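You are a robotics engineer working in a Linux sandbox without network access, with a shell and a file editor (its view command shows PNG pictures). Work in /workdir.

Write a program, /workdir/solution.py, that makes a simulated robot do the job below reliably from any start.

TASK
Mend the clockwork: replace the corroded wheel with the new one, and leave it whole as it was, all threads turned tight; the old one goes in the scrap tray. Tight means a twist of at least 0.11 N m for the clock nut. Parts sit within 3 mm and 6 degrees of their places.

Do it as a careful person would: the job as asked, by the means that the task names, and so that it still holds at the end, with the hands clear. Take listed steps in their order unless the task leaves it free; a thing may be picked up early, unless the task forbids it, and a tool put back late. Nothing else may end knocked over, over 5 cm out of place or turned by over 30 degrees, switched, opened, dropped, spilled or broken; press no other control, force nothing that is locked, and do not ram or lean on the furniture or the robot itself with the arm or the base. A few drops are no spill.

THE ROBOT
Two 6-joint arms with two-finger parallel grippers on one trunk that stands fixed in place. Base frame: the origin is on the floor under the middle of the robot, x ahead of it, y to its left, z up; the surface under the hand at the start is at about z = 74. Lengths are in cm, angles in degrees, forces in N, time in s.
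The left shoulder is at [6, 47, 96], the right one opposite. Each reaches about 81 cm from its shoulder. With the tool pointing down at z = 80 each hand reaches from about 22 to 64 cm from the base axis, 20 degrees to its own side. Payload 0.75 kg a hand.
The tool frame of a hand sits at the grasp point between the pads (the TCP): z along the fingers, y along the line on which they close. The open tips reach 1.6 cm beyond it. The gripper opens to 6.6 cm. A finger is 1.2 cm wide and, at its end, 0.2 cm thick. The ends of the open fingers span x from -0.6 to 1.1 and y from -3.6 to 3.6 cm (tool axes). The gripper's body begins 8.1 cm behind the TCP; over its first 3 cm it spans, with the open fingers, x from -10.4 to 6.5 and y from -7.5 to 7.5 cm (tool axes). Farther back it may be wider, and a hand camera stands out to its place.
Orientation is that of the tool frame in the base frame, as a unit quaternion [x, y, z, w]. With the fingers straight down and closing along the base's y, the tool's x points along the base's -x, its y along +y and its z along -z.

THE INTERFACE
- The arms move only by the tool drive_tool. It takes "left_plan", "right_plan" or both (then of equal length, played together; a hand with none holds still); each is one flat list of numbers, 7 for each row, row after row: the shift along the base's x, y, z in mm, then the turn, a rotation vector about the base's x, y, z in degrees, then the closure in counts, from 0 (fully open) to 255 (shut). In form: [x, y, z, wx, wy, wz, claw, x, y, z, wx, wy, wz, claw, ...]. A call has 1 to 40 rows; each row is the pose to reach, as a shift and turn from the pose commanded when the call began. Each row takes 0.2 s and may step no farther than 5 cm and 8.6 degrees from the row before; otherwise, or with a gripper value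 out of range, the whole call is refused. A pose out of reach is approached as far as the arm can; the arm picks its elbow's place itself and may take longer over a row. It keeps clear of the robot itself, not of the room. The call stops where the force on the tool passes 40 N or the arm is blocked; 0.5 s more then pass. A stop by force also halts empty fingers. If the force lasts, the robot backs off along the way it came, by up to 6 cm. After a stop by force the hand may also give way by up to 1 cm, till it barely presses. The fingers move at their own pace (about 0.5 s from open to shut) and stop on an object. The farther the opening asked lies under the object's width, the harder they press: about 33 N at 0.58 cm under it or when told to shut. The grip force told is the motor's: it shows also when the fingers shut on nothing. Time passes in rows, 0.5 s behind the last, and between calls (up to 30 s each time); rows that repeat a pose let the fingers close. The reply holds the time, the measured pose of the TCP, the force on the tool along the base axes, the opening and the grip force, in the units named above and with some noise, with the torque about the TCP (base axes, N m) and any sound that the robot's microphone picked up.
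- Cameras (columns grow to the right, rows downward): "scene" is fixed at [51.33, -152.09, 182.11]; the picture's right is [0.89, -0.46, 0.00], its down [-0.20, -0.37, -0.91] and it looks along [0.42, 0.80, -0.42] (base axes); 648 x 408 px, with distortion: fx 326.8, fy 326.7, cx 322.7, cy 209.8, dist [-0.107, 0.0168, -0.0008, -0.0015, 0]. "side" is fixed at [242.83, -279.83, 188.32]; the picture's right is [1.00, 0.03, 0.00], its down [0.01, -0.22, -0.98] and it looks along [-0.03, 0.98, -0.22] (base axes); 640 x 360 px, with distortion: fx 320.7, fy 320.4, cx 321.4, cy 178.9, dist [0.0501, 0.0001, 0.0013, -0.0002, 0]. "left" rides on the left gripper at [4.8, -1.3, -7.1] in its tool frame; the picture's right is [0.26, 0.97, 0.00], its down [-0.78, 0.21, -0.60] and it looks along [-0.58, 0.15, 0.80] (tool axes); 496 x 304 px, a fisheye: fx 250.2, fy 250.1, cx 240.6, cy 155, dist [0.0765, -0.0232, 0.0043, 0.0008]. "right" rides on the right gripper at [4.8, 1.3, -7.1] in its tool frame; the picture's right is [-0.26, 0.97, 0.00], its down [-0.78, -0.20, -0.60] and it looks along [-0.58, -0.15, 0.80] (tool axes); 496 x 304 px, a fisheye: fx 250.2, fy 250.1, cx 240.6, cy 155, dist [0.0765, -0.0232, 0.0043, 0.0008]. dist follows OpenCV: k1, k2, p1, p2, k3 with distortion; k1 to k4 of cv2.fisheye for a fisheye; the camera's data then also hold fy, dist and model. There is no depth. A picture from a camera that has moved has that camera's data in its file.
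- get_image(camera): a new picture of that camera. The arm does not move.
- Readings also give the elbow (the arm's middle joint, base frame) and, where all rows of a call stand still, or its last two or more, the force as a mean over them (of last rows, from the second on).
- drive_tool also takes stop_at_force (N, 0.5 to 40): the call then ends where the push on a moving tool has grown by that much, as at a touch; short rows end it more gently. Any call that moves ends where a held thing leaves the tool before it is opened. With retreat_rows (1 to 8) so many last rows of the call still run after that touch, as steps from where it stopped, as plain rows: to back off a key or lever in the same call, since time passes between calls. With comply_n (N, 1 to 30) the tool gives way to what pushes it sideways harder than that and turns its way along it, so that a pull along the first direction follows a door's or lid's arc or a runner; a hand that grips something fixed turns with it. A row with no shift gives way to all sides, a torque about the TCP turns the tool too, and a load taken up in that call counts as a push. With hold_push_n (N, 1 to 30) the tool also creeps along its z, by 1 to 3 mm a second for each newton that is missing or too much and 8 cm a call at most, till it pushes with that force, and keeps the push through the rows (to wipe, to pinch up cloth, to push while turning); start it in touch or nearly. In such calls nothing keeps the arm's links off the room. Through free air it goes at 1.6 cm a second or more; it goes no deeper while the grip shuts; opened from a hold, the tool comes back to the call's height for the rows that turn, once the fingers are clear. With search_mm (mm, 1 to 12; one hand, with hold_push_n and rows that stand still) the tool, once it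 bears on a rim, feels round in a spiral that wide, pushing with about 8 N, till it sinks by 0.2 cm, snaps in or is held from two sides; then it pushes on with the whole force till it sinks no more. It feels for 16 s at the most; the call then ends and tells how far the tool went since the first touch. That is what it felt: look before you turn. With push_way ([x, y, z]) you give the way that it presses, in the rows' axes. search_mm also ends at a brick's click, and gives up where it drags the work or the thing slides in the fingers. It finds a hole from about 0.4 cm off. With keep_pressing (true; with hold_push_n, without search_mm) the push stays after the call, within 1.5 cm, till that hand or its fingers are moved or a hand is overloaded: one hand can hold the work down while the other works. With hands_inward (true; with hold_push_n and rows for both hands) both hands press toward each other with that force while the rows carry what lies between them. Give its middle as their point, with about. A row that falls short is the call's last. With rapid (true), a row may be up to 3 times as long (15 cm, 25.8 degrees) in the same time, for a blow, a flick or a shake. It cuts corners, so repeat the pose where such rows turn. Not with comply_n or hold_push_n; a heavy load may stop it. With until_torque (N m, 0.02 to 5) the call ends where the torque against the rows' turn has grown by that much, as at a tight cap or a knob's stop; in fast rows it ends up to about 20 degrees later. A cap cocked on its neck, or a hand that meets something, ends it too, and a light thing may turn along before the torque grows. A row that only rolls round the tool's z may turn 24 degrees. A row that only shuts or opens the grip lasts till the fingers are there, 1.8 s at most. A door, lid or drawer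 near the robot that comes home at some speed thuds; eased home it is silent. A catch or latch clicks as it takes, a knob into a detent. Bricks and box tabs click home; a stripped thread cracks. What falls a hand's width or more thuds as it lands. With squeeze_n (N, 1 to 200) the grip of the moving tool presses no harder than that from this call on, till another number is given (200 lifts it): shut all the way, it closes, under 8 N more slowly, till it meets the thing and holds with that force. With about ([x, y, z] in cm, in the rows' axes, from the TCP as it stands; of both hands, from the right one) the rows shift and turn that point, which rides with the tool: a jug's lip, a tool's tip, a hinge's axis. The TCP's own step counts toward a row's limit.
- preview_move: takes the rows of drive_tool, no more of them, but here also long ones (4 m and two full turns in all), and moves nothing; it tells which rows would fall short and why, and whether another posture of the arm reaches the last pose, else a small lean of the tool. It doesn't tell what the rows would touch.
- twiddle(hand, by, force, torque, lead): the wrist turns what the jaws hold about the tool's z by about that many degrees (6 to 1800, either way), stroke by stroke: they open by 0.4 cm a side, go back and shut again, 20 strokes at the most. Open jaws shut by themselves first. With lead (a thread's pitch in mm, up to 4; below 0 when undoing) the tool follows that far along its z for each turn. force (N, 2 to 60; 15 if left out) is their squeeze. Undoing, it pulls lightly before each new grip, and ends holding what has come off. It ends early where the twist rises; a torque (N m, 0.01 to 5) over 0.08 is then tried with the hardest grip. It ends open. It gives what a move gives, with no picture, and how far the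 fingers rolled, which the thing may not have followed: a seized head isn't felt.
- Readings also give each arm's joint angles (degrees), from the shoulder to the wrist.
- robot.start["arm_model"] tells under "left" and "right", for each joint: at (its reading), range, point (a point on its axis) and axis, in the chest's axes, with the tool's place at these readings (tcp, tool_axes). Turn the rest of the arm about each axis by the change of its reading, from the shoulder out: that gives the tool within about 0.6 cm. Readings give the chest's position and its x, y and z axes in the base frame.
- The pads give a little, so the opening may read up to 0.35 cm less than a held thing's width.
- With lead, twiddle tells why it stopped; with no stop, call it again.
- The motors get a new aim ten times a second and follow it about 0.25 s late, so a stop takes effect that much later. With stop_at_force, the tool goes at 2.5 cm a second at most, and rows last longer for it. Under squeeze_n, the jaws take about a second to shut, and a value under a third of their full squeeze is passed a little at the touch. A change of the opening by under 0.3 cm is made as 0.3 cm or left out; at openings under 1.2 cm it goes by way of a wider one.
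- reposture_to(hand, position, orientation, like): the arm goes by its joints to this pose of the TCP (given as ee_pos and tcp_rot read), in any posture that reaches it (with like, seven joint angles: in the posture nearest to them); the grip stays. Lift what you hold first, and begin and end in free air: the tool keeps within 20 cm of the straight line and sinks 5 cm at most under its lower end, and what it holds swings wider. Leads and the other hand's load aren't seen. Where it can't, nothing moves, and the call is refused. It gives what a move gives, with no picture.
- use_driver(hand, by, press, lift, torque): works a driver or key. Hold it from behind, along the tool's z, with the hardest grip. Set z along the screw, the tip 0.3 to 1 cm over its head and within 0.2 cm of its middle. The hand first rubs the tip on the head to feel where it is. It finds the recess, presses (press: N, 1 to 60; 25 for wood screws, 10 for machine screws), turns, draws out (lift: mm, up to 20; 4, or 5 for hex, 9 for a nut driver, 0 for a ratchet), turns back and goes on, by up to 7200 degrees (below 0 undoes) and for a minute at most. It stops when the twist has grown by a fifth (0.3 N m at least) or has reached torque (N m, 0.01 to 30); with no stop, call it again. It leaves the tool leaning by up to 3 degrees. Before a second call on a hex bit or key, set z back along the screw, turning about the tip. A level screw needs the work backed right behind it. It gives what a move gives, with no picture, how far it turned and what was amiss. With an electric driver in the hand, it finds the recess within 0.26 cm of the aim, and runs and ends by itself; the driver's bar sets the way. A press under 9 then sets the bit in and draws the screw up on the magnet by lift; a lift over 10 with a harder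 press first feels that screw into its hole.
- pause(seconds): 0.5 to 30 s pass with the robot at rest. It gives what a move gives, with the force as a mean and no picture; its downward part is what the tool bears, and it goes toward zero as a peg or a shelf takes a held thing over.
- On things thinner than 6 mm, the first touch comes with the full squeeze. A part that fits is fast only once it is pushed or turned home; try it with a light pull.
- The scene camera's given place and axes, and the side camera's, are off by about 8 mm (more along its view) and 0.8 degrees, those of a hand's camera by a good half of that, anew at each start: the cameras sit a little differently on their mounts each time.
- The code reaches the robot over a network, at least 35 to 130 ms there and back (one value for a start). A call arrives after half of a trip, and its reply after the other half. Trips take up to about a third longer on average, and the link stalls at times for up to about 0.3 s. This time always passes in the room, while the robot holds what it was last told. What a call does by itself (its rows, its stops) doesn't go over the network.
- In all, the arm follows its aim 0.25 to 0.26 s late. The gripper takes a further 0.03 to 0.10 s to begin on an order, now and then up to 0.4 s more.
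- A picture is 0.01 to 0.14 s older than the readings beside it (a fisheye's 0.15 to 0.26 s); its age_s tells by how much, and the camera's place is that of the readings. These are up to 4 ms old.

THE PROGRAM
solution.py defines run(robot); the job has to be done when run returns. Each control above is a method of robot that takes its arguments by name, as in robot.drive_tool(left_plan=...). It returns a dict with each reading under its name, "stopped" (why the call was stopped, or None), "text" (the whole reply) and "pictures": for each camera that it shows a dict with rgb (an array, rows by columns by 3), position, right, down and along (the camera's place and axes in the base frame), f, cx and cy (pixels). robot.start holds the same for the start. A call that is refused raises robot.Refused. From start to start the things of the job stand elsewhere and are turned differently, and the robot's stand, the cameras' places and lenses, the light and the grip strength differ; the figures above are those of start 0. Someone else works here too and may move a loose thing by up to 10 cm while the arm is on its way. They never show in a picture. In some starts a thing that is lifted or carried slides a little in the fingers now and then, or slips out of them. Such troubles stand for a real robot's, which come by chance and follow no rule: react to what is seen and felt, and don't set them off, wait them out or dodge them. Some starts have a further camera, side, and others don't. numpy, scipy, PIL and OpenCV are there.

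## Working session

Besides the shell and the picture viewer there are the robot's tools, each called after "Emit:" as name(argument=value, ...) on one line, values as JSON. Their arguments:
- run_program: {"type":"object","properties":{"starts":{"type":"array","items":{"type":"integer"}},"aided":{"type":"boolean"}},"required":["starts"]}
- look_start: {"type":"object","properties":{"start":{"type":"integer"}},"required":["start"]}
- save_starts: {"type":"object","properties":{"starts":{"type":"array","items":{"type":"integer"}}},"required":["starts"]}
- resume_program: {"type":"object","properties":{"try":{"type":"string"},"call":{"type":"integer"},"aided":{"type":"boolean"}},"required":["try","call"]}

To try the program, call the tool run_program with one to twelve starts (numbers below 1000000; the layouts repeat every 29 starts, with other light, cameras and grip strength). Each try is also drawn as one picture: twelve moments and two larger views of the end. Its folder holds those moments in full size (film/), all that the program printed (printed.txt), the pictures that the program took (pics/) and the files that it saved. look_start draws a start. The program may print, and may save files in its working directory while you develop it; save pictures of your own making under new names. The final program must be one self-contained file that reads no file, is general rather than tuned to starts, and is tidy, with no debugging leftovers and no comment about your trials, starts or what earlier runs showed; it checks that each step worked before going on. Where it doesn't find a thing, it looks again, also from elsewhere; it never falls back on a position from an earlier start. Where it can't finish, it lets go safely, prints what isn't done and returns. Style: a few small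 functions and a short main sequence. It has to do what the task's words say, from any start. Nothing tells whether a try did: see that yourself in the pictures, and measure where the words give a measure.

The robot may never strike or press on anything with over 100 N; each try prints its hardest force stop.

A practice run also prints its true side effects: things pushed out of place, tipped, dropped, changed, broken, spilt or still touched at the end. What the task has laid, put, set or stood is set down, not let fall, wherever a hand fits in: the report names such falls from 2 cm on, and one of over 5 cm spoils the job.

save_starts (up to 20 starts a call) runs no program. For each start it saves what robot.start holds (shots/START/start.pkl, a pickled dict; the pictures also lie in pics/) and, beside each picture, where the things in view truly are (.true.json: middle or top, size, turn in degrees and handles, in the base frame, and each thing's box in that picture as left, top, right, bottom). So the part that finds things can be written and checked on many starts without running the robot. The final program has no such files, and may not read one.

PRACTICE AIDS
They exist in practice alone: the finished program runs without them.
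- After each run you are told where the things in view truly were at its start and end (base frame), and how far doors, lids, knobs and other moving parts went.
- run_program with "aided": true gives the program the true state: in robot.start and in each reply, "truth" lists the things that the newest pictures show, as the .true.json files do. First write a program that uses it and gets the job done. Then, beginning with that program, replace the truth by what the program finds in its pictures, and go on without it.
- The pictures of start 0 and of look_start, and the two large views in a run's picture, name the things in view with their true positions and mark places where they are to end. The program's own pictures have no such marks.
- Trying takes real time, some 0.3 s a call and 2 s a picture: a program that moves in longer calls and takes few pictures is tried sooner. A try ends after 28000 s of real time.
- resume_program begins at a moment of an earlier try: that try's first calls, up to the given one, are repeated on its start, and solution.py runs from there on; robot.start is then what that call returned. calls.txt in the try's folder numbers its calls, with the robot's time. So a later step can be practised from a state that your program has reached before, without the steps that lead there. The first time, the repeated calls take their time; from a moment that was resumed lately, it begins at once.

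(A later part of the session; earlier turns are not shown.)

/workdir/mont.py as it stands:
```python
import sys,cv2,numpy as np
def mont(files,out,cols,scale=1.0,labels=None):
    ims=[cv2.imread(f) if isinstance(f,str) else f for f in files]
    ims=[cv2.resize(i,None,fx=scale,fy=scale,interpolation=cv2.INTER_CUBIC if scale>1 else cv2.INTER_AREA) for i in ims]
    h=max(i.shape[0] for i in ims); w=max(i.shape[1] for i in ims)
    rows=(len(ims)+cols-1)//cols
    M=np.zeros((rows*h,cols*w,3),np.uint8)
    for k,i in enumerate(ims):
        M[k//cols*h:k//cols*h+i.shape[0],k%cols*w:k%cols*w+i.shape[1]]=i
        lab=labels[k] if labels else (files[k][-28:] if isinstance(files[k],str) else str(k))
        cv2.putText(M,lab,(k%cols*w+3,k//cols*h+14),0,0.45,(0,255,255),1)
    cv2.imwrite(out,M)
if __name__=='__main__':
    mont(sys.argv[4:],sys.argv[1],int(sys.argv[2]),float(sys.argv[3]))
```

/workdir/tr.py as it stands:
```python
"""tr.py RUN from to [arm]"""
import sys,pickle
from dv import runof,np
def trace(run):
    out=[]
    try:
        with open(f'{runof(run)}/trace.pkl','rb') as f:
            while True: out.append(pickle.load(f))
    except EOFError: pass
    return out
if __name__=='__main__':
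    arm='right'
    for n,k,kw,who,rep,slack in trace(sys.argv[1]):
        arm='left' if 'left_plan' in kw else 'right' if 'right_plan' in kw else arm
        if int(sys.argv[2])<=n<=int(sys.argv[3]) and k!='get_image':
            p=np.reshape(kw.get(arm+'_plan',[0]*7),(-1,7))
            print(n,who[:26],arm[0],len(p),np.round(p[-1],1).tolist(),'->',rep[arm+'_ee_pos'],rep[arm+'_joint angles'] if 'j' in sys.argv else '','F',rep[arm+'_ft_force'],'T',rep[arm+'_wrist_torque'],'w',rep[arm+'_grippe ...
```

Emit:
run_program(starts=[62,63,64,65,66,67], aided=true)

```text
start 62: the program ran to its end; ended at 705 s after 427 calls; force stops 0; side effects: none; picture: runs/052_start62/film.png
truly, at the start (base frame, cm): clock movement middle [44.1, 7.9, 80.8], turned -95.0 degrees; hour wheel middle [44.1, 7.9, 83.3], turned -95.0 degrees; new wheel middle [50.2, -10.3, 74.9], turned 84.0 degrees; dial ring middle [44.8, 7.9, 83.2], turned -95.0 degrees; minute hand middle [47.4, 7.6, 85.8], turned -95.0 degrees; hour hand middle [46.5, 7.7, 84.7], turned -95.0 degrees; clock nut middle [44.1, 7.9, 87.1], turned -95.0 degrees; corroded wheel middle [41.4, 11.1, 81.7], turned -95.0 degrees; scrap tray top [57.0, -41.0, 74.4], turned -90.0 degrees
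truly, at the end (base frame, cm): clock movement middle [44.1, 7.9, 80.8], turned -95.0 degrees; hour wheel middle [44.1, 7.9, 83.3], turned -95.0 degrees; new wheel middle [50.2, -10.3, 74.9], turned 84.0 degrees; dial ring middle [44.8, 7.9, 83.2], turned -95.0 degrees; minute hand middle [47.5, 7.8, 85.8], turned -92.0 degrees; hour hand middle [46.5, 7.7, 84.7], turned -95.0 degrees; clock nut middle [38.0, 29.1, 75.0], turned -79.0 degrees; corroded wheel middle [41.4, 11.1, 81.7], turned -95.0 degrees; scrap tray top [57.0, -41.0, 74.4], turned -90.0 degrees; scrap tray middle [57.0, -41.0, 75.2], turned -90.0 degrees
done plan Trouble('the clock nut was not found') calls 427 pics 92 real 733

start 63: the program ran to its end; ended at 579 s after 344 calls; force stops 1, the hardest at 40 N; side effects: none; picture: runs/052_start63/film.png
truly, at the start (base frame, cm): clock movement middle [45.3, 9.9, 80.8], turned -44.0 degrees; hour wheel middle [45.3, 9.9, 83.3], turned -44.0 degrees; new wheel middle [46.7, 34.1, 74.9], turned -75.0 degrees; dial ring middle [45.8, 10.4, 83.2], turned -44.0 degrees; minute hand middle [47.6, 12.2, 85.8], turned -44.0 degrees; hour hand middle [46.9, 11.5, 84.7], turned -44.0 degrees; clock nut middle [45.3, 9.9, 87.1], turned -44.0 degrees; corroded wheel middle [41.1, 9.8, 81.7], turned -44.0 degrees; scrap tray top [52.0, -36.0, 74.4], turned -90.0 degrees; leaflet middle [74.1, 24.5, 87.3], turned 90.0 degrees
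truly, at the end (base frame, cm): clock movement middle [45.3, 9.9, 80.8], turned -44.0 degrees; hour wheel middle [45.3, 9.8, 83.3], turned -45.0 degrees; new wheel middle [46.7, 34.1, 74.9], turned -75.0 degrees; dial ring middle [45.8, 10.4, 83.2], turned -44.0 degrees; minute hand middle [47.5, 12.3, 85.8], turned -42.0 degrees; hour hand middle [46.9, 11.5, 84.7], turned -44.0 degrees; clock nut middle [44.4, 13.9, 82.4], turned 156.0 degrees; corroded wheel middle [41.1, 9.8, 81.7], turned -44.0 degrees; scrap tray top [52.0, -36.0, 74.4], turned -90.0 degrees; scrap tray middle [52.0, -36.0, 75.2], turned -90.0 degrees
done plan Trouble('the clock nut was not found') calls 344 pics 70 real 619

start 64: the program ran to its end; ended at 507 s after 353 calls; force stops 0; side effects: none; picture: runs/052_start64/film.png
truly, at the start (base frame, cm): clock movement middle [42.8, -8.0, 80.8], turned -109.0 degrees; hour wheel middle [42.8, -8.0, 83.3], turned -109.0 degrees; new wheel middle [37.0, 13.7, 74.9], turned 179.0 degrees; dial ring middle [43.5, -8.2, 83.2], turned -109.0 degrees; minute hand middle [46.0, -9.1, 85.8], turned -109.0 degrees; hour hand middle [45.0, -8.7, 84.7], turned -109.0 degrees; clock nut middle [42.8, -8.0, 87.1], turned -109.0 degrees; corroded wheel middle [41.0, -4.2, 81.7], turned -109.0 degrees; scrap tray top [47.0, -36.0, 74.4], turned -90.0 degrees; scrap tray middle [47.0, -36.0, 75.2], turned -90.0 degrees; leaflet middle [69.9, -35.6, 87.3], turned -91.0 degrees
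truly, at the end (base frame, cm): clock movement middle [42.8, -8.0, 80.8], turned -109.0 degrees; hour wheel middle [42.8, -8.0, 83.3], turned -111.0 degrees; new wheel middle [37.0, 13.7, 74.9], turned 179.0 degrees; dial ring middle [43.5, -8.2, 83.2], turned -109.0 degrees; minute hand middle [35.7, -28.1, 74.5], turned -59.0 degrees; hour hand middle [37.2, -13.9, 83.5], turned 82.0 degrees; clock nut middle [26.9, -29.8, 74.7], turned -82.0 degrees; corroded wheel middle [41.0, -4.2, 81.7], turned -109.0 degrees; scrap tray top [47.0, -36.0, 74.4], turned -90.0 degrees; scrap tray middle [47.0, -36.0, 75.2], turned -90.0 degrees
done off_minute_hand Trouble('the hour hand was not found') calls 353 pics 52 real 592

start 65: the program ran to its end; ended at 685 s after 474 calls; force stops 0; side effects: none; picture: runs/052_start65/film.png
truly, at the start (base frame, cm): clock movement middle [46.9, 8.3, 80.8], turned -56.0 degrees; hour wheel middle [46.9, 8.3, 83.3], turned -56.0 degrees; new wheel middle [42.0, 32.9, 74.9], turned -167.0 degrees; dial ring middle [47.4, 8.7, 83.2], turned -56.0 degrees; minute hand middle [49.6, 10.1, 85.8], turned -56.0 degrees; hour hand middle [48.8, 9.6, 84.7], turned -56.0 degrees; clock nut middle [46.9, 8.3, 87.1], turned -56.0 degrees; corroded wheel middle [42.7, 9.1, 81.7], turned -56.0 degrees; scrap tray top [52.0, -36.0, 74.4], turned -90.0 degrees; leaflet middle [74.1, 24.5, 87.3], turned 90.0 degrees; scrap tray middle [52.0, -36.0, 75.2], turned -90.0 degrees
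truly, at the end (base frame, cm): clock movement middle [46.9, 8.3, 80.8], turned -56.0 degrees; hour wheel middle [46.8, 8.3, 83.3], turned -54.0 degrees; new wheel middle [42.0, 32.9, 74.9], turned -167.0 degrees; dial ring middle [37.6, 19.8, 78.3], turned -50.0 degrees; minute hand middle [51.9, 28.1, 74.5], turned -105.0 degrees; hour hand middle [52.1, 33.5, 74.5], turned -105.0 degrees; clock nut middle [45.9, 38.9, 74.7], turned 6.0 degrees; corroded wheel middle [42.7, 9.1, 81.7], turned -56.0 degrees; scrap tray top [52.0, -36.0, 74.4], turned -90.0 degrees; scrap tray middle [52.0, -36.0, 75.2], turned -90.0 degrees
done off_hour_hand Trouble('the dial ring was not found') calls 474 pics 65 real 749

start 66: the program ran to its end; ended at 651 s after 398 calls; force stops 0; side effects: none; picture: runs/052_start66/film.png
truly, at the start (base frame, cm): clock movement middle [44.3, -8.8, 80.8], turned -47.0 degrees; hour wheel middle [44.3, -8.8, 83.3], turned -47.0 degrees; new wheel middle [52.7, 19.6, 74.9], turned 127.0 degrees; dial ring middle [44.8, -8.3, 83.2], turned -47.0 degrees; minute hand middle [46.7, -6.5, 85.8], turned -47.0 degrees; hour hand middle [46.0, -7.2, 84.7], turned -47.0 degrees; clock nut middle [44.3, -8.8, 87.1], turned -47.0 degrees; corroded wheel middle [40.1, -8.6, 81.7], turned -47.0 degrees; scrap tray top [52.0, -46.0, 74.4], turned -90.0 degrees
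truly, at the end (base frame, cm): clock movement middle [44.3, -8.8, 80.8], turned -47.0 degrees; hour wheel middle [44.3, -8.7, 83.3], turned -47.0 degrees; new wheel middle [52.7, 19.6, 74.9], turned 127.0 degrees; dial ring middle [44.8, -8.3, 83.2], turned -47.0 degrees; minute hand middle [47.7, -11.4, 82.9], turned 26.0 degrees; hour hand middle [46.0, -7.2, 84.7], turned -47.0 degrees; clock nut middle [39.7, -43.8, 74.7], turned -51.0 degrees; corroded wheel middle [40.1, -8.6, 81.7], turned -47.0 degrees; scrap tray top [52.0, -46.0, 74.4], turned -90.0 degrees; scrap tray middle [52.0, -46.0, 75.2], turned -90.0 degrees
done off_clock_nut Trouble('the minute hand was not found') calls 398 pics 72 real 714

start 67: the program ran to its end; ended at 403 s after 240 calls; force stops 0; side effects: none; picture: runs/052_start67/film.png
truly, at the start (base frame, cm): clock movement middle [46.7, -8.8, 80.8], turned -146.0 degrees; hour wheel middle [46.7, -8.8, 83.3], turned -146.0 degrees; new wheel middle [42.6, 15.5, 74.9], turned -60.0 degrees; dial ring middle [47.0, -9.3, 83.2], turned -146.0 degrees; minute hand middle [48.5, -11.5, 85.8], turned -146.0 degrees; hour hand middle [48.0, -10.7, 84.7], turned -146.0 degrees; clock nut middle [46.7, -8.8, 87.1], turned -146.0 degrees; corroded wheel middle [47.5, -4.7, 81.7], turned -146.0 degrees; scrap tray top [52.0, -36.0, 74.4], turned -90.0 degrees; scrap tray middle [52.0, -36.0, 75.2], turned -90.0 degrees; leaflet middle [74.1, -36.1, 87.3], turned -88.0 degrees
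truly, at the end (base frame, cm): clock movement middle [46.7, -8.8, 80.8], turned -146.0 degrees; hour wheel middle [46.7, -8.8, 83.3], turned -146.0 degrees; new wheel middle [42.6, 15.5, 74.9], turned -60.0 degrees; dial ring middle [47.0, -9.4, 83.2], turned -146.0 degrees; clock nut middle [45.6, -12.7, 82.6], turned -10.0 degrees; scrap tray top [52.0, -36.0, 74.4], turned -90.0 degrees; scrap tray middle [52.0, -36.0, 75.2], turned -90.0 degrees
done plan Trouble('the clock nut was not found') calls 240 pics 48 real 479
```

```bash
cd /workdir; for f in runs/052*; do echo $f; grep "DROP\|HUNT\|Trouble\|force\|left the" $f/log.txt | sed -E 's/ +/ /g; s/ z \[.*//' | cut -c1-130 | awk '/HUNT/{n++; if(n>2)next} /DROP/{n=0} {print}'; done
```

```text
runs/052_start62
DROP clock nut [-4.75 9.69 11.55]
 [25] HUNT clock nut False [40.48 17.78 85.58] yaw 73 tilt 1 truth [38.0, 29.1, 75.0] yaw 11 tilt 90
 [28] HUNT clock nut False [40.48 17.78 85.58] yaw 73 tilt 1 truth [38.0, 29.1, 75.0] yaw 11 tilt 90
 raise Trouble(f'the {part.name} was not found')
job.Trouble: the clock nut was not found
runs/052_start63
DROP clock nut [ 2.81 4.42 11.02]
 [25] HUNT clock nut False [44.38 14.51 84.97] yaw 88 tilt 1 truth [44.4, 13.9, 82.4] yaw 246 tilt 54
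 [28] HUNT clock nut False [44.38 14.51 84.97] yaw 88 tilt 1 truth [44.4, 13.9, 82.4] yaw 246 tilt 54
 >> drive_tool stopped in row 7 (right hand): the force on the tool passed its limit at 40 N (the readings are from after the stop
 raise Trouble(f'the {part.name} was not found')
job.Trouble: the clock nut was not found
runs/052_start64
DROP hour hand [-2.72 -8.39 11.28]
 [29] HUNT hour hand False [ 37.54 -15.46 84.89] yaw 6 tilt 1 truth [37.2, -13.9, 83.5] yaw 172 tilt 90
 [32] HUNT hour hand False [ 37.54 -15.46 84.89] yaw 6 tilt 1 truth [37.2, -13.9, 83.5] yaw 172 tilt 90
 raise Trouble(f'the {part.name} was not found')
job.Trouble: the hour hand was not found
runs/052_start65
DROP minute hand [13.18 16.07 4.38]
 [27] HUNT minute hand True [49.63 29.08 74. ] yaw -15 tilt 0 truth [52.5, 28.1, 74.5] yaw -15 tilt 0
 [30] HUNT minute hand True [49.62 29.07 74. ] yaw -14 tilt 0 truth [52.5, 28.1, 74.5] yaw -15 tilt 0
DROP dial ring [-2.04 12.86 11.69]
 [39] HUNT dial ring False [38.15 17.64 85.64] yaw 40 tilt 2 truth [37.6, 19.8, 78.3] yaw 40 tilt 29
 [42] HUNT dial ring False [38.15 17.64 85.64] yaw 40 tilt 2 truth [37.6, 19.8, 78.3] yaw 40 tilt 29
 raise Trouble(f'the {part.name} was not found')
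job.Trouble: the dial ring was not found
runs/052_start66
DROP minute hand [-2.54 -3.78 11.47]
 [27] HUNT minute hand False [ 45.64 -13.53 85.37] yaw 35 tilt 1 truth [47.7, -11.4, 82.9] yaw 116 tilt 90
 [30] HUNT minute hand False [ 45.64 -13.53 85.37] yaw 35 tilt 1 truth [47.7, -11.4, 82.9] yaw 116 tilt 90
 raise Trouble(f'the {part.name} was not found')
job.Trouble: the minute hand was not found
runs/052_start67
DROP clock nut [ 3.37 -4.12 10.94]
 [25] HUNT clock nut False [ 45.36 -12.86 84.87] yaw 158 tilt 1 truth [45.6, -12.7, 82.6] yaw 80 tilt 65
 [28] HUNT clock nut False [ 45.36 -12.86 84.87] yaw 158 tilt 1 truth [45.6, -12.7, 82.6] yaw 80 tilt 65
 raise Trouble(f'the {part.name} was not found')
job.Trouble: the clock nut was not found
```

```bash
cd /workdir && python3 - <<'P'
from tr import *
T=trace('52_63')
for i,t in enumerate(T):
    if t[4].get('stopped'): print(t[0],t[3],t[4]['text'][:300]); k=t[0]
import os; os.system(f'python3 tr.py 52_63 {k-5} {k+1} j | cut -c1-220')
P
grep -h "leaflet" runs/052_start63/*.json runs/052_start63/log.txt 2>/dev/null | head -3; python3 dv.py 52_65 3 1 39-44 p; grep -h ">>" runs/051_start{57,45,58}/log.txt | cut -c1-170
```

```text
247 drive<move<travel r 9 [-8.1, -213.0, 5.4, 1.5, -1.3, 1.2, 0.0] -> [27.91, -34.8, 102.6] [28.2, -20.0, 0.0, 117.0, 1.2, 83.2, 29.0] F [3.0, 2.1, 1.0] T [-0.02, -0.08, -0.07] w 6.6 0.1 
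248 drive<move<travel r 3 [-1.7, -2.8, -4.6, -0.7, 0.4, 0.1, 0.0] -> [27.63, -35.08, 102.13] [27.9, -20.3, 0.0, 118.1, 1.1, 82.8, 28.8] F [2.2, 2.3, 1.9] T [0.03, 0.07, -0.07] w 6.6 0.0 
250 drive<move<travel r 14 [404.6, -33.5, -61.3, 0.5, -18.5, 0.0, 0.0] -> [67.89, -38.47, 94.95] [8.2, 50.8, 0.0, 32.0, -1.2, 80.6, 8.8] F [-9.8, -1.2, -2.1] T [0.07, -0.08, -0.05] w 6.6 0.0 
251 drive<move<travel r 7 [-1.1, 7.7, -152.4, -0.5, 6.1, -0.5, 0.0] -> [67.62, -37.96, 81.42] [8.8, 59.2, 0.0, 40.9, -1.5, 68.7, 10.0] F [8.6, 1.6, -1.5] T [0.0, -0.03, 0.01] w 6.6 0.0 stopped in row 7 (right hand):
252 drive<move<travel r 3 [6.5, -9.2, -8.7, 0.5, -0.5, -0.3, 0.0] -> [68.1, -38.67, 81.89] [7.9, 59.2, 0.0, 40.0, -0.9, 68.6, 9.5] F [-7.8, 0.1, 0.4] T [-0.03, 0.07, -0.02] w 6.6 0.1 
251 drive<move<travel clock: 416.1
left_ee_pos: [27.55, 35.38, 102.52]
left_tcp_rot: [0.003, 1.0, -0.006, -0.008]
left_ft_force: [1.2, -0.6, 1.6]
left_wrist_torque: [0.04, 0.04, 0.0]
left_gripper_width: 6.6
left_grip_force: 0.1
left_joint angles: [27.5, -20.9, 0.0, 117.9, 1.0, 83.6, 27.0]
left_elbow: [1.52, 49.37, 126.2]
   >> drive_tool heard: pop
   >> drive_tool heard: pop
   >> drive_tool right hand out of reach, approached as far as the arm can: row 1 (row 1: the arm is stretched; short by 0.4 cm and 0.0 degrees)
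   >> drive_tool right hand out of reach, approached as far as the arm can: row 1 (row 1: the arm is stretched; short by 0.4 cm and 0.0 degrees)
   >> drive_tool right hand out of reach, approached as far as the arm can: row 1 (row 1: the arm is stretched; short by 0.4 cm and 0.0 degrees)
   >> drive_tool heard: thud
   >> drive_tool heard: pop
   >> drive_tool right hand out of reach, approached as far as the arm can: row 1 (row 1: the arm is stretched; short by 0.3 cm and 0.0 degrees)
   >> drive_tool right hand out of reach, approached as far as the arm can: row 1 (row 1: the arm is stretched; short by 0.3 cm and 0.0 degrees)
   >> drive_tool right hand out of reach, approached as far as the arm can: row 1 (row 1: the arm is stretched; short by 0.3 cm and 0.0 degrees)
   >> drive_tool right hand out of reach, approached as far as the arm can: row 1 (row 1: the arm is stretched; short by 0.3 cm and 0.0 degrees)
```

View /workdir/v/m1.png

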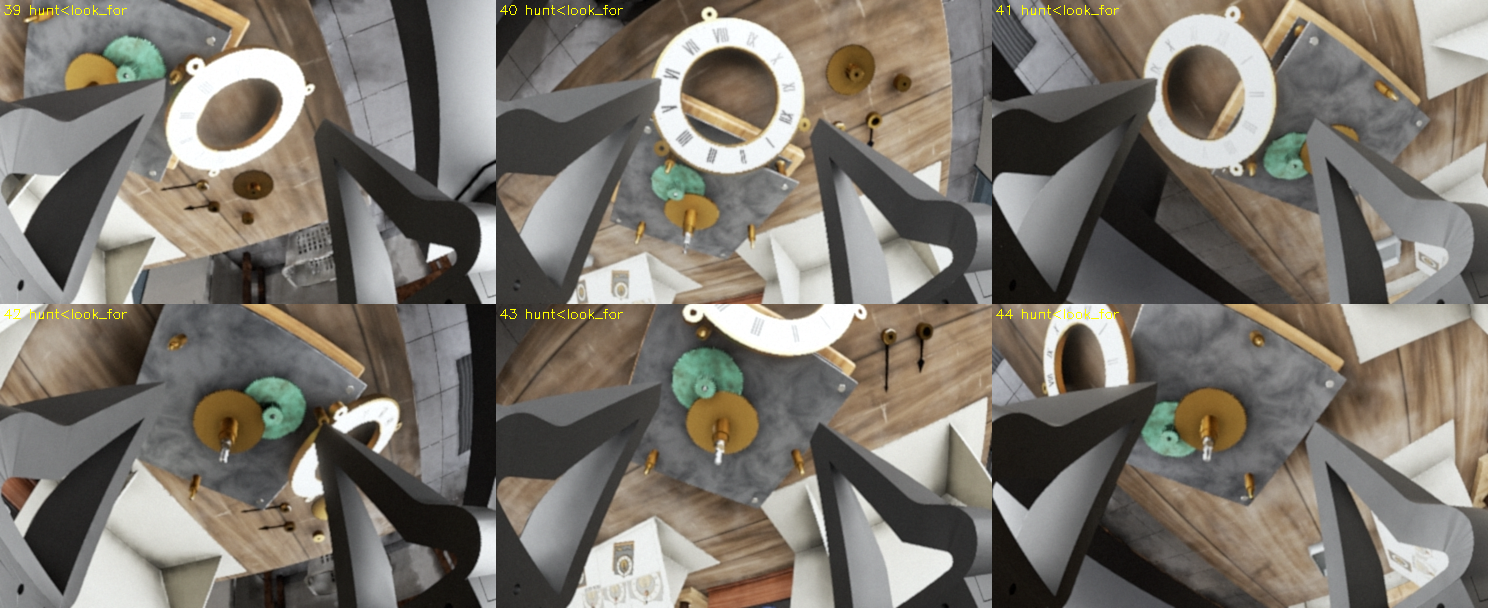

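```bash
cd /workdir && ls && wc -l src/*.py && cat build.sh && cat src/a_geometry.py src/b_shapes.py
```

```text
__pycache__
an1.py
an2.py
an3.py
an4.py
an5.py
an6.py
an7.py
arm.py
ba1.pkl
ba1.py
ba2.py
ba3.pkl
ba3.py
ba4.py
ba5.py
build.sh
dd.py
dev.py
dv.py
e1.py
ed.py
full.py
g1.py
g2.py
g3.py
g4.py
job.py
lay.py
lg.sh
lib0.py
mont.py
old
p1.py
p2.py
pics
runs
shots
sm.py
solution.py
src
st1.py
start0
state.pkl
state_dial.pkl
state_dialgrip.pkl
state_dialheld.pkl
state_hands.pkl
state_hour.pkl
state_hw.pkl
state_loose.pkl
state_loose2.pkl
state_minu.pkl
state_nut.pkl
state_oldheld.pkl
state_overold.pkl
summ.py
t1.py
t10.py
t11.py
t12.py
t13.py
t2.py
t3.py
t4.py
t5.py
t6.py
t7.py
t8.py
t9.py
tab.py
tr.py
v
vis.py
x1.py
x2.py
x3.py
x4.py
ym.py
zm.py
   86 src/a_geometry.py
  123 src/b_shapes.py
  119 src/c_vision.py
  295 src/d_arm.py
   93 src/e_table.py
  246 src/f_bench.py
  382 src/g_work.py
   21 src/z_main.py
 1365 total
#!/bin/sh
cd /workdir; python3 - <<'P'
import glob
open('job.py','w').write('\n\n'.join(open(f).read() for f in sorted(glob.glob('src/*.py'))))
P
"""Mends the clockwork: strips the clock's front, swaps the corroded wheel and builds it all up again.

Poses are 4 x 4 matrices in cm and degrees. The clock's frame lies on the table under its middle, with x
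toward twelve o'clock; a part's frame lies at its foot, with x toward twelve as well.
"""
from collections import namedtuple
from contextlib import suppress
from dataclasses import dataclass

import cv2
import numpy as np
from numpy.linalg import inv, norm
from scipy.ndimage import binary_opening, distance_transform_edt, gaussian_filter1d, map_coordinates
from scipy.optimize import least_squares
from scipy.spatial.transform import Rotation

TABLE = 74.0        # height of the table
CARRY = 95.0        # height of the TCP at which any part clears the clock
TIPS = 1.6          # how far the fingertips reach beyond the TCP
PADS = 0.27         # where the middle of the pads lies along the tool's x


class Trouble(Exception):
    """A step did not work."""


class Lost(Trouble):
    """A part has left the fingers."""

    def __init__(self, part, pose):
        super().__init__(f'the {part.name} slipped out of the fingers')
        self.part, self.pose = part, pose


# ---------------------------------------------------------------- geometry

def frame(rotation, position):
    pose = np.eye(4)
    pose[:3, :3], pose[:3, 3] = rotation, position
    return pose


def shift(x=0.0, y=0.0, z=0.0):
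    return frame(np.eye(3), (x, y, z))


def turn(x=0.0, y=0.0, z=0.0):
    return frame(cv2.Rodrigues(np.radians([x, y, z]))[0], 0)


def apply(pose, points):
    return np.asarray(points, float) @ pose[:3, :3].T + pose[:3, 3]


def twist(start, end):
    """The shift and the rotation vector, in base axes, that lead from one pose to another."""
    rotation = Rotation.from_matrix(end[:3, :3] @ start[:3, :3].T)
    return np.r_[end[:3, 3] - start[:3, 3], rotation.as_rotvec(degrees=True)]


def bearing(vector):
    return np.degrees(np.arctan2(vector[1], vector[0]))


def heading(pose):
    return bearing(pose[:, 0])


def tilt(pose):
    return np.degrees(np.arccos(np.clip(pose[2, 2], -1, 1)))


def wrap(angle):
    return (angle + 180) % 360 - 180


def polar(radius, angle, z=0.0):
    return np.array([radius * np.cos(np.radians(angle)), radius * np.sin(np.radians(angle)), z])


def flat(position, yaw=0.0):
    """A pose that stands level on the table."""
    return shift(position[0], position[1], TABLE) @ turn(z=yaw)


DOWN = turn(y=180)  # the tool pointing down, its camera looking ahead along x
# ---------------------------------------------------------------- what things look like
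# An outline has one row for each piece of edge: its middle, its run, the colour that is stronger on its
# left, and how much lower it shows when its outer side faces the camera (nan: it does not show then).

LIGHT, WHITE, COOL = np.ones(3) / 3, np.array([0, 0, 1.0]), np.array([-1.0, 0, 1])
BRASS, GREEN, GREY = np.array([0, 1, -1.15]), np.array([-1.0, 1, 0]), np.array([-1.8, 0, 1.4])
PINS = [polar(8.6, angle, 10.1) for angle in (0, 125, 235)]     # the tops of the pins that hold the dial


def chain(corners, colour, drop=0.0):
    corners = np.asarray(corners, float)
    runs = np.diff(corners, axis=0)
    return np.c_[corners[:-1] + runs / 2, runs, np.tile([*colour, drop], (len(runs), 1))]


def line(start, end, colour, count, drop=0.0):
    return chain(np.linspace(start, end, count + 1), colour, drop)


def ring(radius, z, colour, count, drop=0.0, centre=(0, 0, 0), arc=(0, 360)):
    radius /= np.cos(np.radians(arc[1] - arc[0]) / count / 2)
    return chain([polar(radius, angle, z) + centre for angle in np.linspace(*arc, count + 1)], colour, drop)


def box(x, y, z, colour, count, drop=0.0):
    corners = [(x, -y, z), (x, y, z), (-x, y, z), (-x, -y, z), (x, -y, z)]
    return np.vstack([line(a, b, colour, count, drop) for a, b in zip(corners, corners[1:])])


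def moved(outline, pose):
    return np.c_[apply(pose, outline[:, :3]), outline[:, 3:6] @ pose[:3, :3].T, outline[:, 6:]]


def bar(start, end, z, count, angle=0.0):
    """Both sides of a dark bar along a radius; start and end are (radius, half width)."""
    (r0, w0), (r1, w1) = start, end
    sides = line((r0, -w0, z), (r1, -w1, z), -LIGHT, count), line((r1, w1, z), (r0, w0, z), -LIGHT, count)
    return moved(np.vstack(sides), turn(z=angle))


def dial_marks():
    """The flanks of the numerals and the three eyes: what tells how the dial is turned."""
    marks = []
    for hour, numeral in enumerate('XII I II III IIII V VI VII VIII IX X XI'.split()):
        half = sum(0.14 if letter == 'I' else 0.35 for letter in numeral) - 0.06
        flanks = bar((5.6, half), (6.9, half), 0.9, 3, -30 * hour)
        marks.append(flanks[np.repeat([numeral[-1] == 'I', numeral[0] == 'I'], 3)])
    for angle in map(bearing, PINS):
        marks.append(ring(0.74, 0.75, BRASS, 10, 0.75, polar(8.6, angle), (angle - 100, angle + 100)))
    return np.vstack(marks)


def finger_edges(width, side):
    """The edges of the two fingers, in the tool's frame; the near finger hides its own when nearly shut."""
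    edges = []
    for sign in (1, -1):
        tip = np.array([-0.324, sign * (width / 2 + 0.004), TIPS])
        back = tip + (0.983, sign * 0.183, 0)
        front = np.array([-2.19, sign * 0.604, -6])
        flank = np.array([0.78, sign * 1.78, -4])
        runs = [(back + flank, back + 0.03 * flank, 24)]
        if sign == side or width > 3.2:
            runs += [(tip + 0.03 * front, tip + front, 30), (tip + (0.7, 0, 0), tip + (0.19, 0, 0), 8)]
        edges += [line(*(a, b)[::sign], GREY, count) for a, b, count in runs]
    return np.vstack(edges)


def finger_hull(width, sign):
    """Points all over a finger, in the tool's frame."""
    slices = [(1.6, -0.35, 0.66, 0, 0.2), (-3, -2, 1.6, 0.46, 2.25), (-4.6, -2.6, 2.4, 0.6, 3), (-6.3, -2, 2.6, 0.7, 3.4)]
    return [(x, sign * (width / 2 + y), z) for z, x0, x1, y0, y1 in [*np.linspace(*slices[:2], 7), *slices[2:]]
            for x in np.linspace(x0, x1, 4) for y in (y0, y1)]


def gripper_hull(width):
    body = [(x, y, -8.1) for x in np.linspace(-10.4, 6.5, 15) for y in np.linspace(-7.5, 7.5, 13)]
    return finger_hull(width, 1) + finger_hull(width, -1) + body


@dataclass(eq=False)
class Part:
    name: str
    outline: np.ndarray
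    solid: list                 # upright cylinders that fill it: x, y, top, radius
    radius: float
    height: float
    seat: tuple = None          # its foot on the clock
    entry: float = 0.0          # how far over the seat it meets its post
    tips: float = 0.0           # how far over its foot the fingertips hold it
    width: float = 0.0          # its width in the grip
    marks: np.ndarray = None    # the outline that tells how it is turned
    blade: float = 0.0          # the length of a clock hand


def hand_solid(radius, length):
    return [(0, 0, 1, radius)] + [(x, 0, 0.2, 0.5) for x in np.linspace(1.5, length - 0.5, 7)]


def small_wheel(name, colour):
    outline = np.vstack([ring(3.08, 0.3, colour, 40, 0.3), ring(0.24, 1.7, -LIGHT, 10)])
    return Part(name, outline, [(0, 0, 0.3, 3.1), (0, 0, 1.7, 0.85)], 3.1, 1.7, (-2.97, 2.97, 6.8), 1.9, 0.6, 1.5)


NEW_WHEEL, OLD_WHEEL = small_wheel('new wheel', BRASS), small_wheel('corroded wheel', GREEN)
HOUR_WHEEL = Part('hour wheel', np.vstack([ring(3.3, 0.4, BRASS, 40, 0.4), ring(0.42, 3.6, -LIGHT, 10)]),
                  [(0, 0, 0.4, 3.3), (0, 0, 3.6, 0.75)], 3.3, 3.6, (0, 0, 7.5), 6.1, 1.9, 1.45)
DIAL = Part('dial ring', np.vstack([ring(7.75, 0.9, WHITE, 90), ring(5.1, 0.9, -WHITE, 60)]),
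            [(*polar(6.45, angle, 0.9), 1.6) for angle in range(0, 360, 15)] + [(*pin[:2], 0.8, 0.75) for pin in PINS],
            9.3, 0.9, (0, 0, 8.8), 1.3, 0.05, 3.0, dial_marks())
HOUR_HAND = Part('hour hand', np.vstack([ring(1.03, 1, BRASS, 28, 0.95), ring(0.63, 1, -LIGHT, 14)]),
                 hand_solid(1.03, 5.8), 1.05, 1, (0, 0, 10.2), 3.4, 0.35, 2.0,
                 bar((1.4, 0.175), (3.6, 0.175), 0.17, 6), 5.8)
MINUTE_HAND = Part('minute hand', np.vstack([ring(0.845, 1, BRASS, 28, 1), box(0.28, 0.28, 1, -LIGHT, 2)]),
                   hand_solid(0.85, 7.5), 0.85, 1, (0, 0, 11.3), 2.3, 0.35, 1.66,
                   np.vstack([bar((1.3, 0.2), (6.3, 0.14), 0.17, 12), bar((6.7, 0.28), (7.3, 0.07), 0.17, 3)]), 7.5)
NUT = Part('clock nut', np.vstack([ring(1.05, 1.5, BRASS, 28, 1.2), ring(0.25, 1.5, -LIGHT, 10)]),
           [(0, 0, 1.5, 1.05)], 1.05, 1.5, (0, 0, 12.8), 0.8, 0.45, 2.05)
FRONT = NUT, MINUTE_HAND, HOUR_HAND, DIAL, HOUR_WHEEL     # what lies over the corroded wheel, from the top down
RIM = box(6.5, 5.5, 2.4, COOL, 6, 2.4)
TRAY = Part('scrap tray', RIM, [(*point, 1) for point in RIM[:, :3]], 8.5, 2.4)
POSTS = [(0, 0, 13.6, 0.4), (*NEW_WHEEL.seat[:2], 8.6, 0.25)] + [(*pin, 0.5) for pin in PINS]
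PLATE = np.vstack([box(9.62, 9.62, 6.48, COOL, 30)]
                  + [ring(0.375, 6.65, LIGHT, 10, centre=polar(11.77, angle)) for angle in range(45, 360, 90)])
```

```bash
cd /workdir && cat src/c_vision.py
```

```text
# ---------------------------------------------------------------- seeing

class View:
    """A picture from a hand's camera, with the place it was taken from."""

    def __init__(self, picture, tool, mount):
        self.lens, self.tool, self.eye = picture, tool, tool @ mount
        self.rgb = picture['rgb'].astype(np.float32)
        self.hidden = np.pad(np.zeros(np.subtract(self.rgb.shape[:2], 6), np.uint8), 3, constant_values=1)

    def pixels(self, points):
        x, y, z = np.moveaxis(apply(inv(self.eye), points), -1, 0)
        radius = np.hypot(x, y) + 1e-9
        angle = np.minimum(np.arctan2(radius, z), 1.4)
        scale = angle * np.polyval([*self.lens['dist'][::-1], 1], angle * angle) / radius
        u, v = self.lens['cx'] + self.lens['f'] * scale * x, self.lens['cy'] + self.lens['fy'] * scale * y
        return np.nan_to_num(np.stack([u, v], -1), nan=-99.0)

    def hide(self, points):
        """Leave out what lies behind the hull of these points."""
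        hull = cv2.convexHull(self.pixels(points).round().astype(np.int32))
        cv2.fillConvexPoly(self.hidden, hull, 1)
        cv2.polylines(self.hidden, [hull], True, 1, 4)

    def shows(self, pixels):
        u, v = np.moveaxis(np.clip(pixels.round().astype(int), 0, np.subtract(self.hidden.shape[::-1], 1)), -1, 0)
        return self.hidden[v, u] == 0

    def colours(self, pixels):
        chunks = np.array_split(pixels.astype(np.float32), len(pixels) // 30000 + 1)
        return np.vstack([cv2.remap(self.rgb, chunk, None, cv2.INTER_LINEAR, borderMode=cv2.BORDER_REPLICATE)
                          for chunk in chunks])

    def trace(self, outline, pose, shifts=0.0):
        """Where an outline's points show from here, and their runs in the picture."""
        placed = moved(outline, pose)
        points, runs = placed[:, :3] + shifts, placed[:, 3:6]
        facing = (np.cross(runs, pose[:3, 2]) * (self.eye[:3, 3] - points)).sum(-1) > 0
        points = points - np.where(facing, outline[:, 9], 0)[..., None] * pose[:3, 2]
        pixels = self.pixels(points)
        return points, pixels, (self.pixels(points + 0.1 * runs) - pixels) * 10

    def match(self, outline, pose, shifts, width):
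        """For each shift of an outline, how many of its pieces have their colour on their left, and how many show."""
        _, pixels, runs = self.trace(outline, pose, shifts)
        gap = runs[..., ::-1] * (-width, width) / norm(outline[:, 3:6], axis=1, keepdims=True)
        left, right = self.colours(pixels - gap), self.colours(pixels + gap)
        contrast = ((left - right) * outline[:, 6:9]).sum(-1) / ((left + right).mean(-1) / 2 + 20)
        shown = self.shows(pixels - gap) & self.shows(pixels + gap)
        return (np.clip(contrast / 0.15, -1, 1) * shown).sum(1), shown.sum(1)

    def edges(self, pixels, runs, colour, reach):
        """For each piece of outline its normal, the distance to the best edge, and whether there is one."""
        normals = runs[:, ::-1] * (-1, 1) / (norm(runs, axis=1, keepdims=True) + 1e-9)
        steps = np.arange(-reach - 2, reach + 2.1, 0.5)
        across = pixels[:, None] + steps[:, None] * normals[:, None]
        profile = np.mean([self.colours(across + part * runs[:, None]) for part in np.linspace(-0.4, 0.4, 5)], 0)
        slope = -2 * gaussian_filter1d((profile * colour[:, None]).sum(-1), 1.4, order=1)
        before, middle, after = slope[:, :-2], slope[:, 1:-1], slope[:, 2:]
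        steps = steps[1:-1]
        peaks = (middle >= before) & (middle > after) & (middle > 2.5) & (abs(steps) <= reach)
        best = np.arange(len(pixels)), (peaks * middle * np.exp(-0.5 * (steps / reach) ** 2)).argmax(1)
        fine = 0.25 * (before - after)[best] / np.minimum((before - 2 * middle + after)[best], -1e-6)
        return normals, steps[best[1]] + fine, peaks[best]


def search(views, outline, pose, span, step, yaws=(0,), allowed=None):
    """The best place for an outline within span of a pose, and how well it matches there (1: fully)."""
    grid = np.arange(-span, span + step / 2, step)
    shifts = np.stack(np.meshgrid(grid, grid, 0.0), -1).reshape(-1, 1, 3)
    if allowed:
        shifts = shifts[allowed(pose[:3, 3] + shifts[:, 0])]
    best, best_score = pose, 0.0
    for yaw in yaws if len(shifts) else ():
        matched, shown = np.sum([view.match(outline, pose @ turn(z=yaw), shifts, step) for view in views], 0)
        scores = matched / np.maximum(shown, 0.6 * len(outline) * len(views))
        if scores.max() > best_score:
            best, best_score = shift(*shifts[scores.argmax(), 0]) @ pose @ turn(z=yaw), scores.max()
    return best, best_score


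def fit(sights, pose, about, doubt, reaches=(8, 5, 3, 2, 2)):
    """Move a pose till its outlines lie on edges; gives it with the share of the outline that does.

    sights are pairs of a view and an outline. doubt tells how far the pose may be off, in cm along and
    degrees round the axes of the frame `about`.
    """
    def posed(change):
        return about @ shift(*change[:3]) @ turn(*change[3:]) @ inv(about) @ pose

    change, stiffness = np.zeros(6), 1 / np.asarray(doubt, float)
    for reach in reaches:
        rows, shown = [], 0
        for view, outline in sights:
            points, pixels, runs = view.trace(outline, posed(change))
            normals, offsets, found = view.edges(pixels, runs, outline[:, 6:9], reach)
            local = apply(inv(posed(change)), points)
            slopes = [((view.pixels(apply(posed(change + d), local)) - pixels) * normals).sum(1) / 1e-3
                      for d in 1e-3 * np.eye(6)]
            rows.append(np.column_stack([*slopes, offsets])[found & view.shows(pixels)])
            shown += max(view.shows(pixels).sum(), len(outline) / 6)
        rows, step = np.vstack(rows), np.zeros(6)
        for _ in range(6):
            weights = 1 / np.hypot(1, (rows[:, 6] - rows[:, :6] @ step) / max(0.4, reach / 5))
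            system = np.vstack([rows * weights[:, None], np.c_[np.diag(stiffness), -stiffness * change]])
            step = np.linalg.lstsq(system[:, :6], system[:, 6], rcond=None)[0]
        change += step
    return posed(change), (abs(rows[:, 6] - rows[:, :6] @ step) < 1).sum() / shown


def settle(views, part, pose, about, doubt, yaws, reaches=(6, 4, 3, 2, 2)):
    """Fit a part's outline, then find its turn among yaws by its marks and fit both."""
    fitted, share = fit([(view, part.outline) for view in views], pose, about, doubt, reaches)
    if part.marks is None:
        return fitted, share
    turned, score = search(views, part.marks, fitted, 0, 0.13, yaws)
    if score < 0.4:
        return fitted, 0.0
    return fit([(view, np.vstack([part.outline, part.marks])) for view in views], turned, about, doubt, (3, 2, 2))
```

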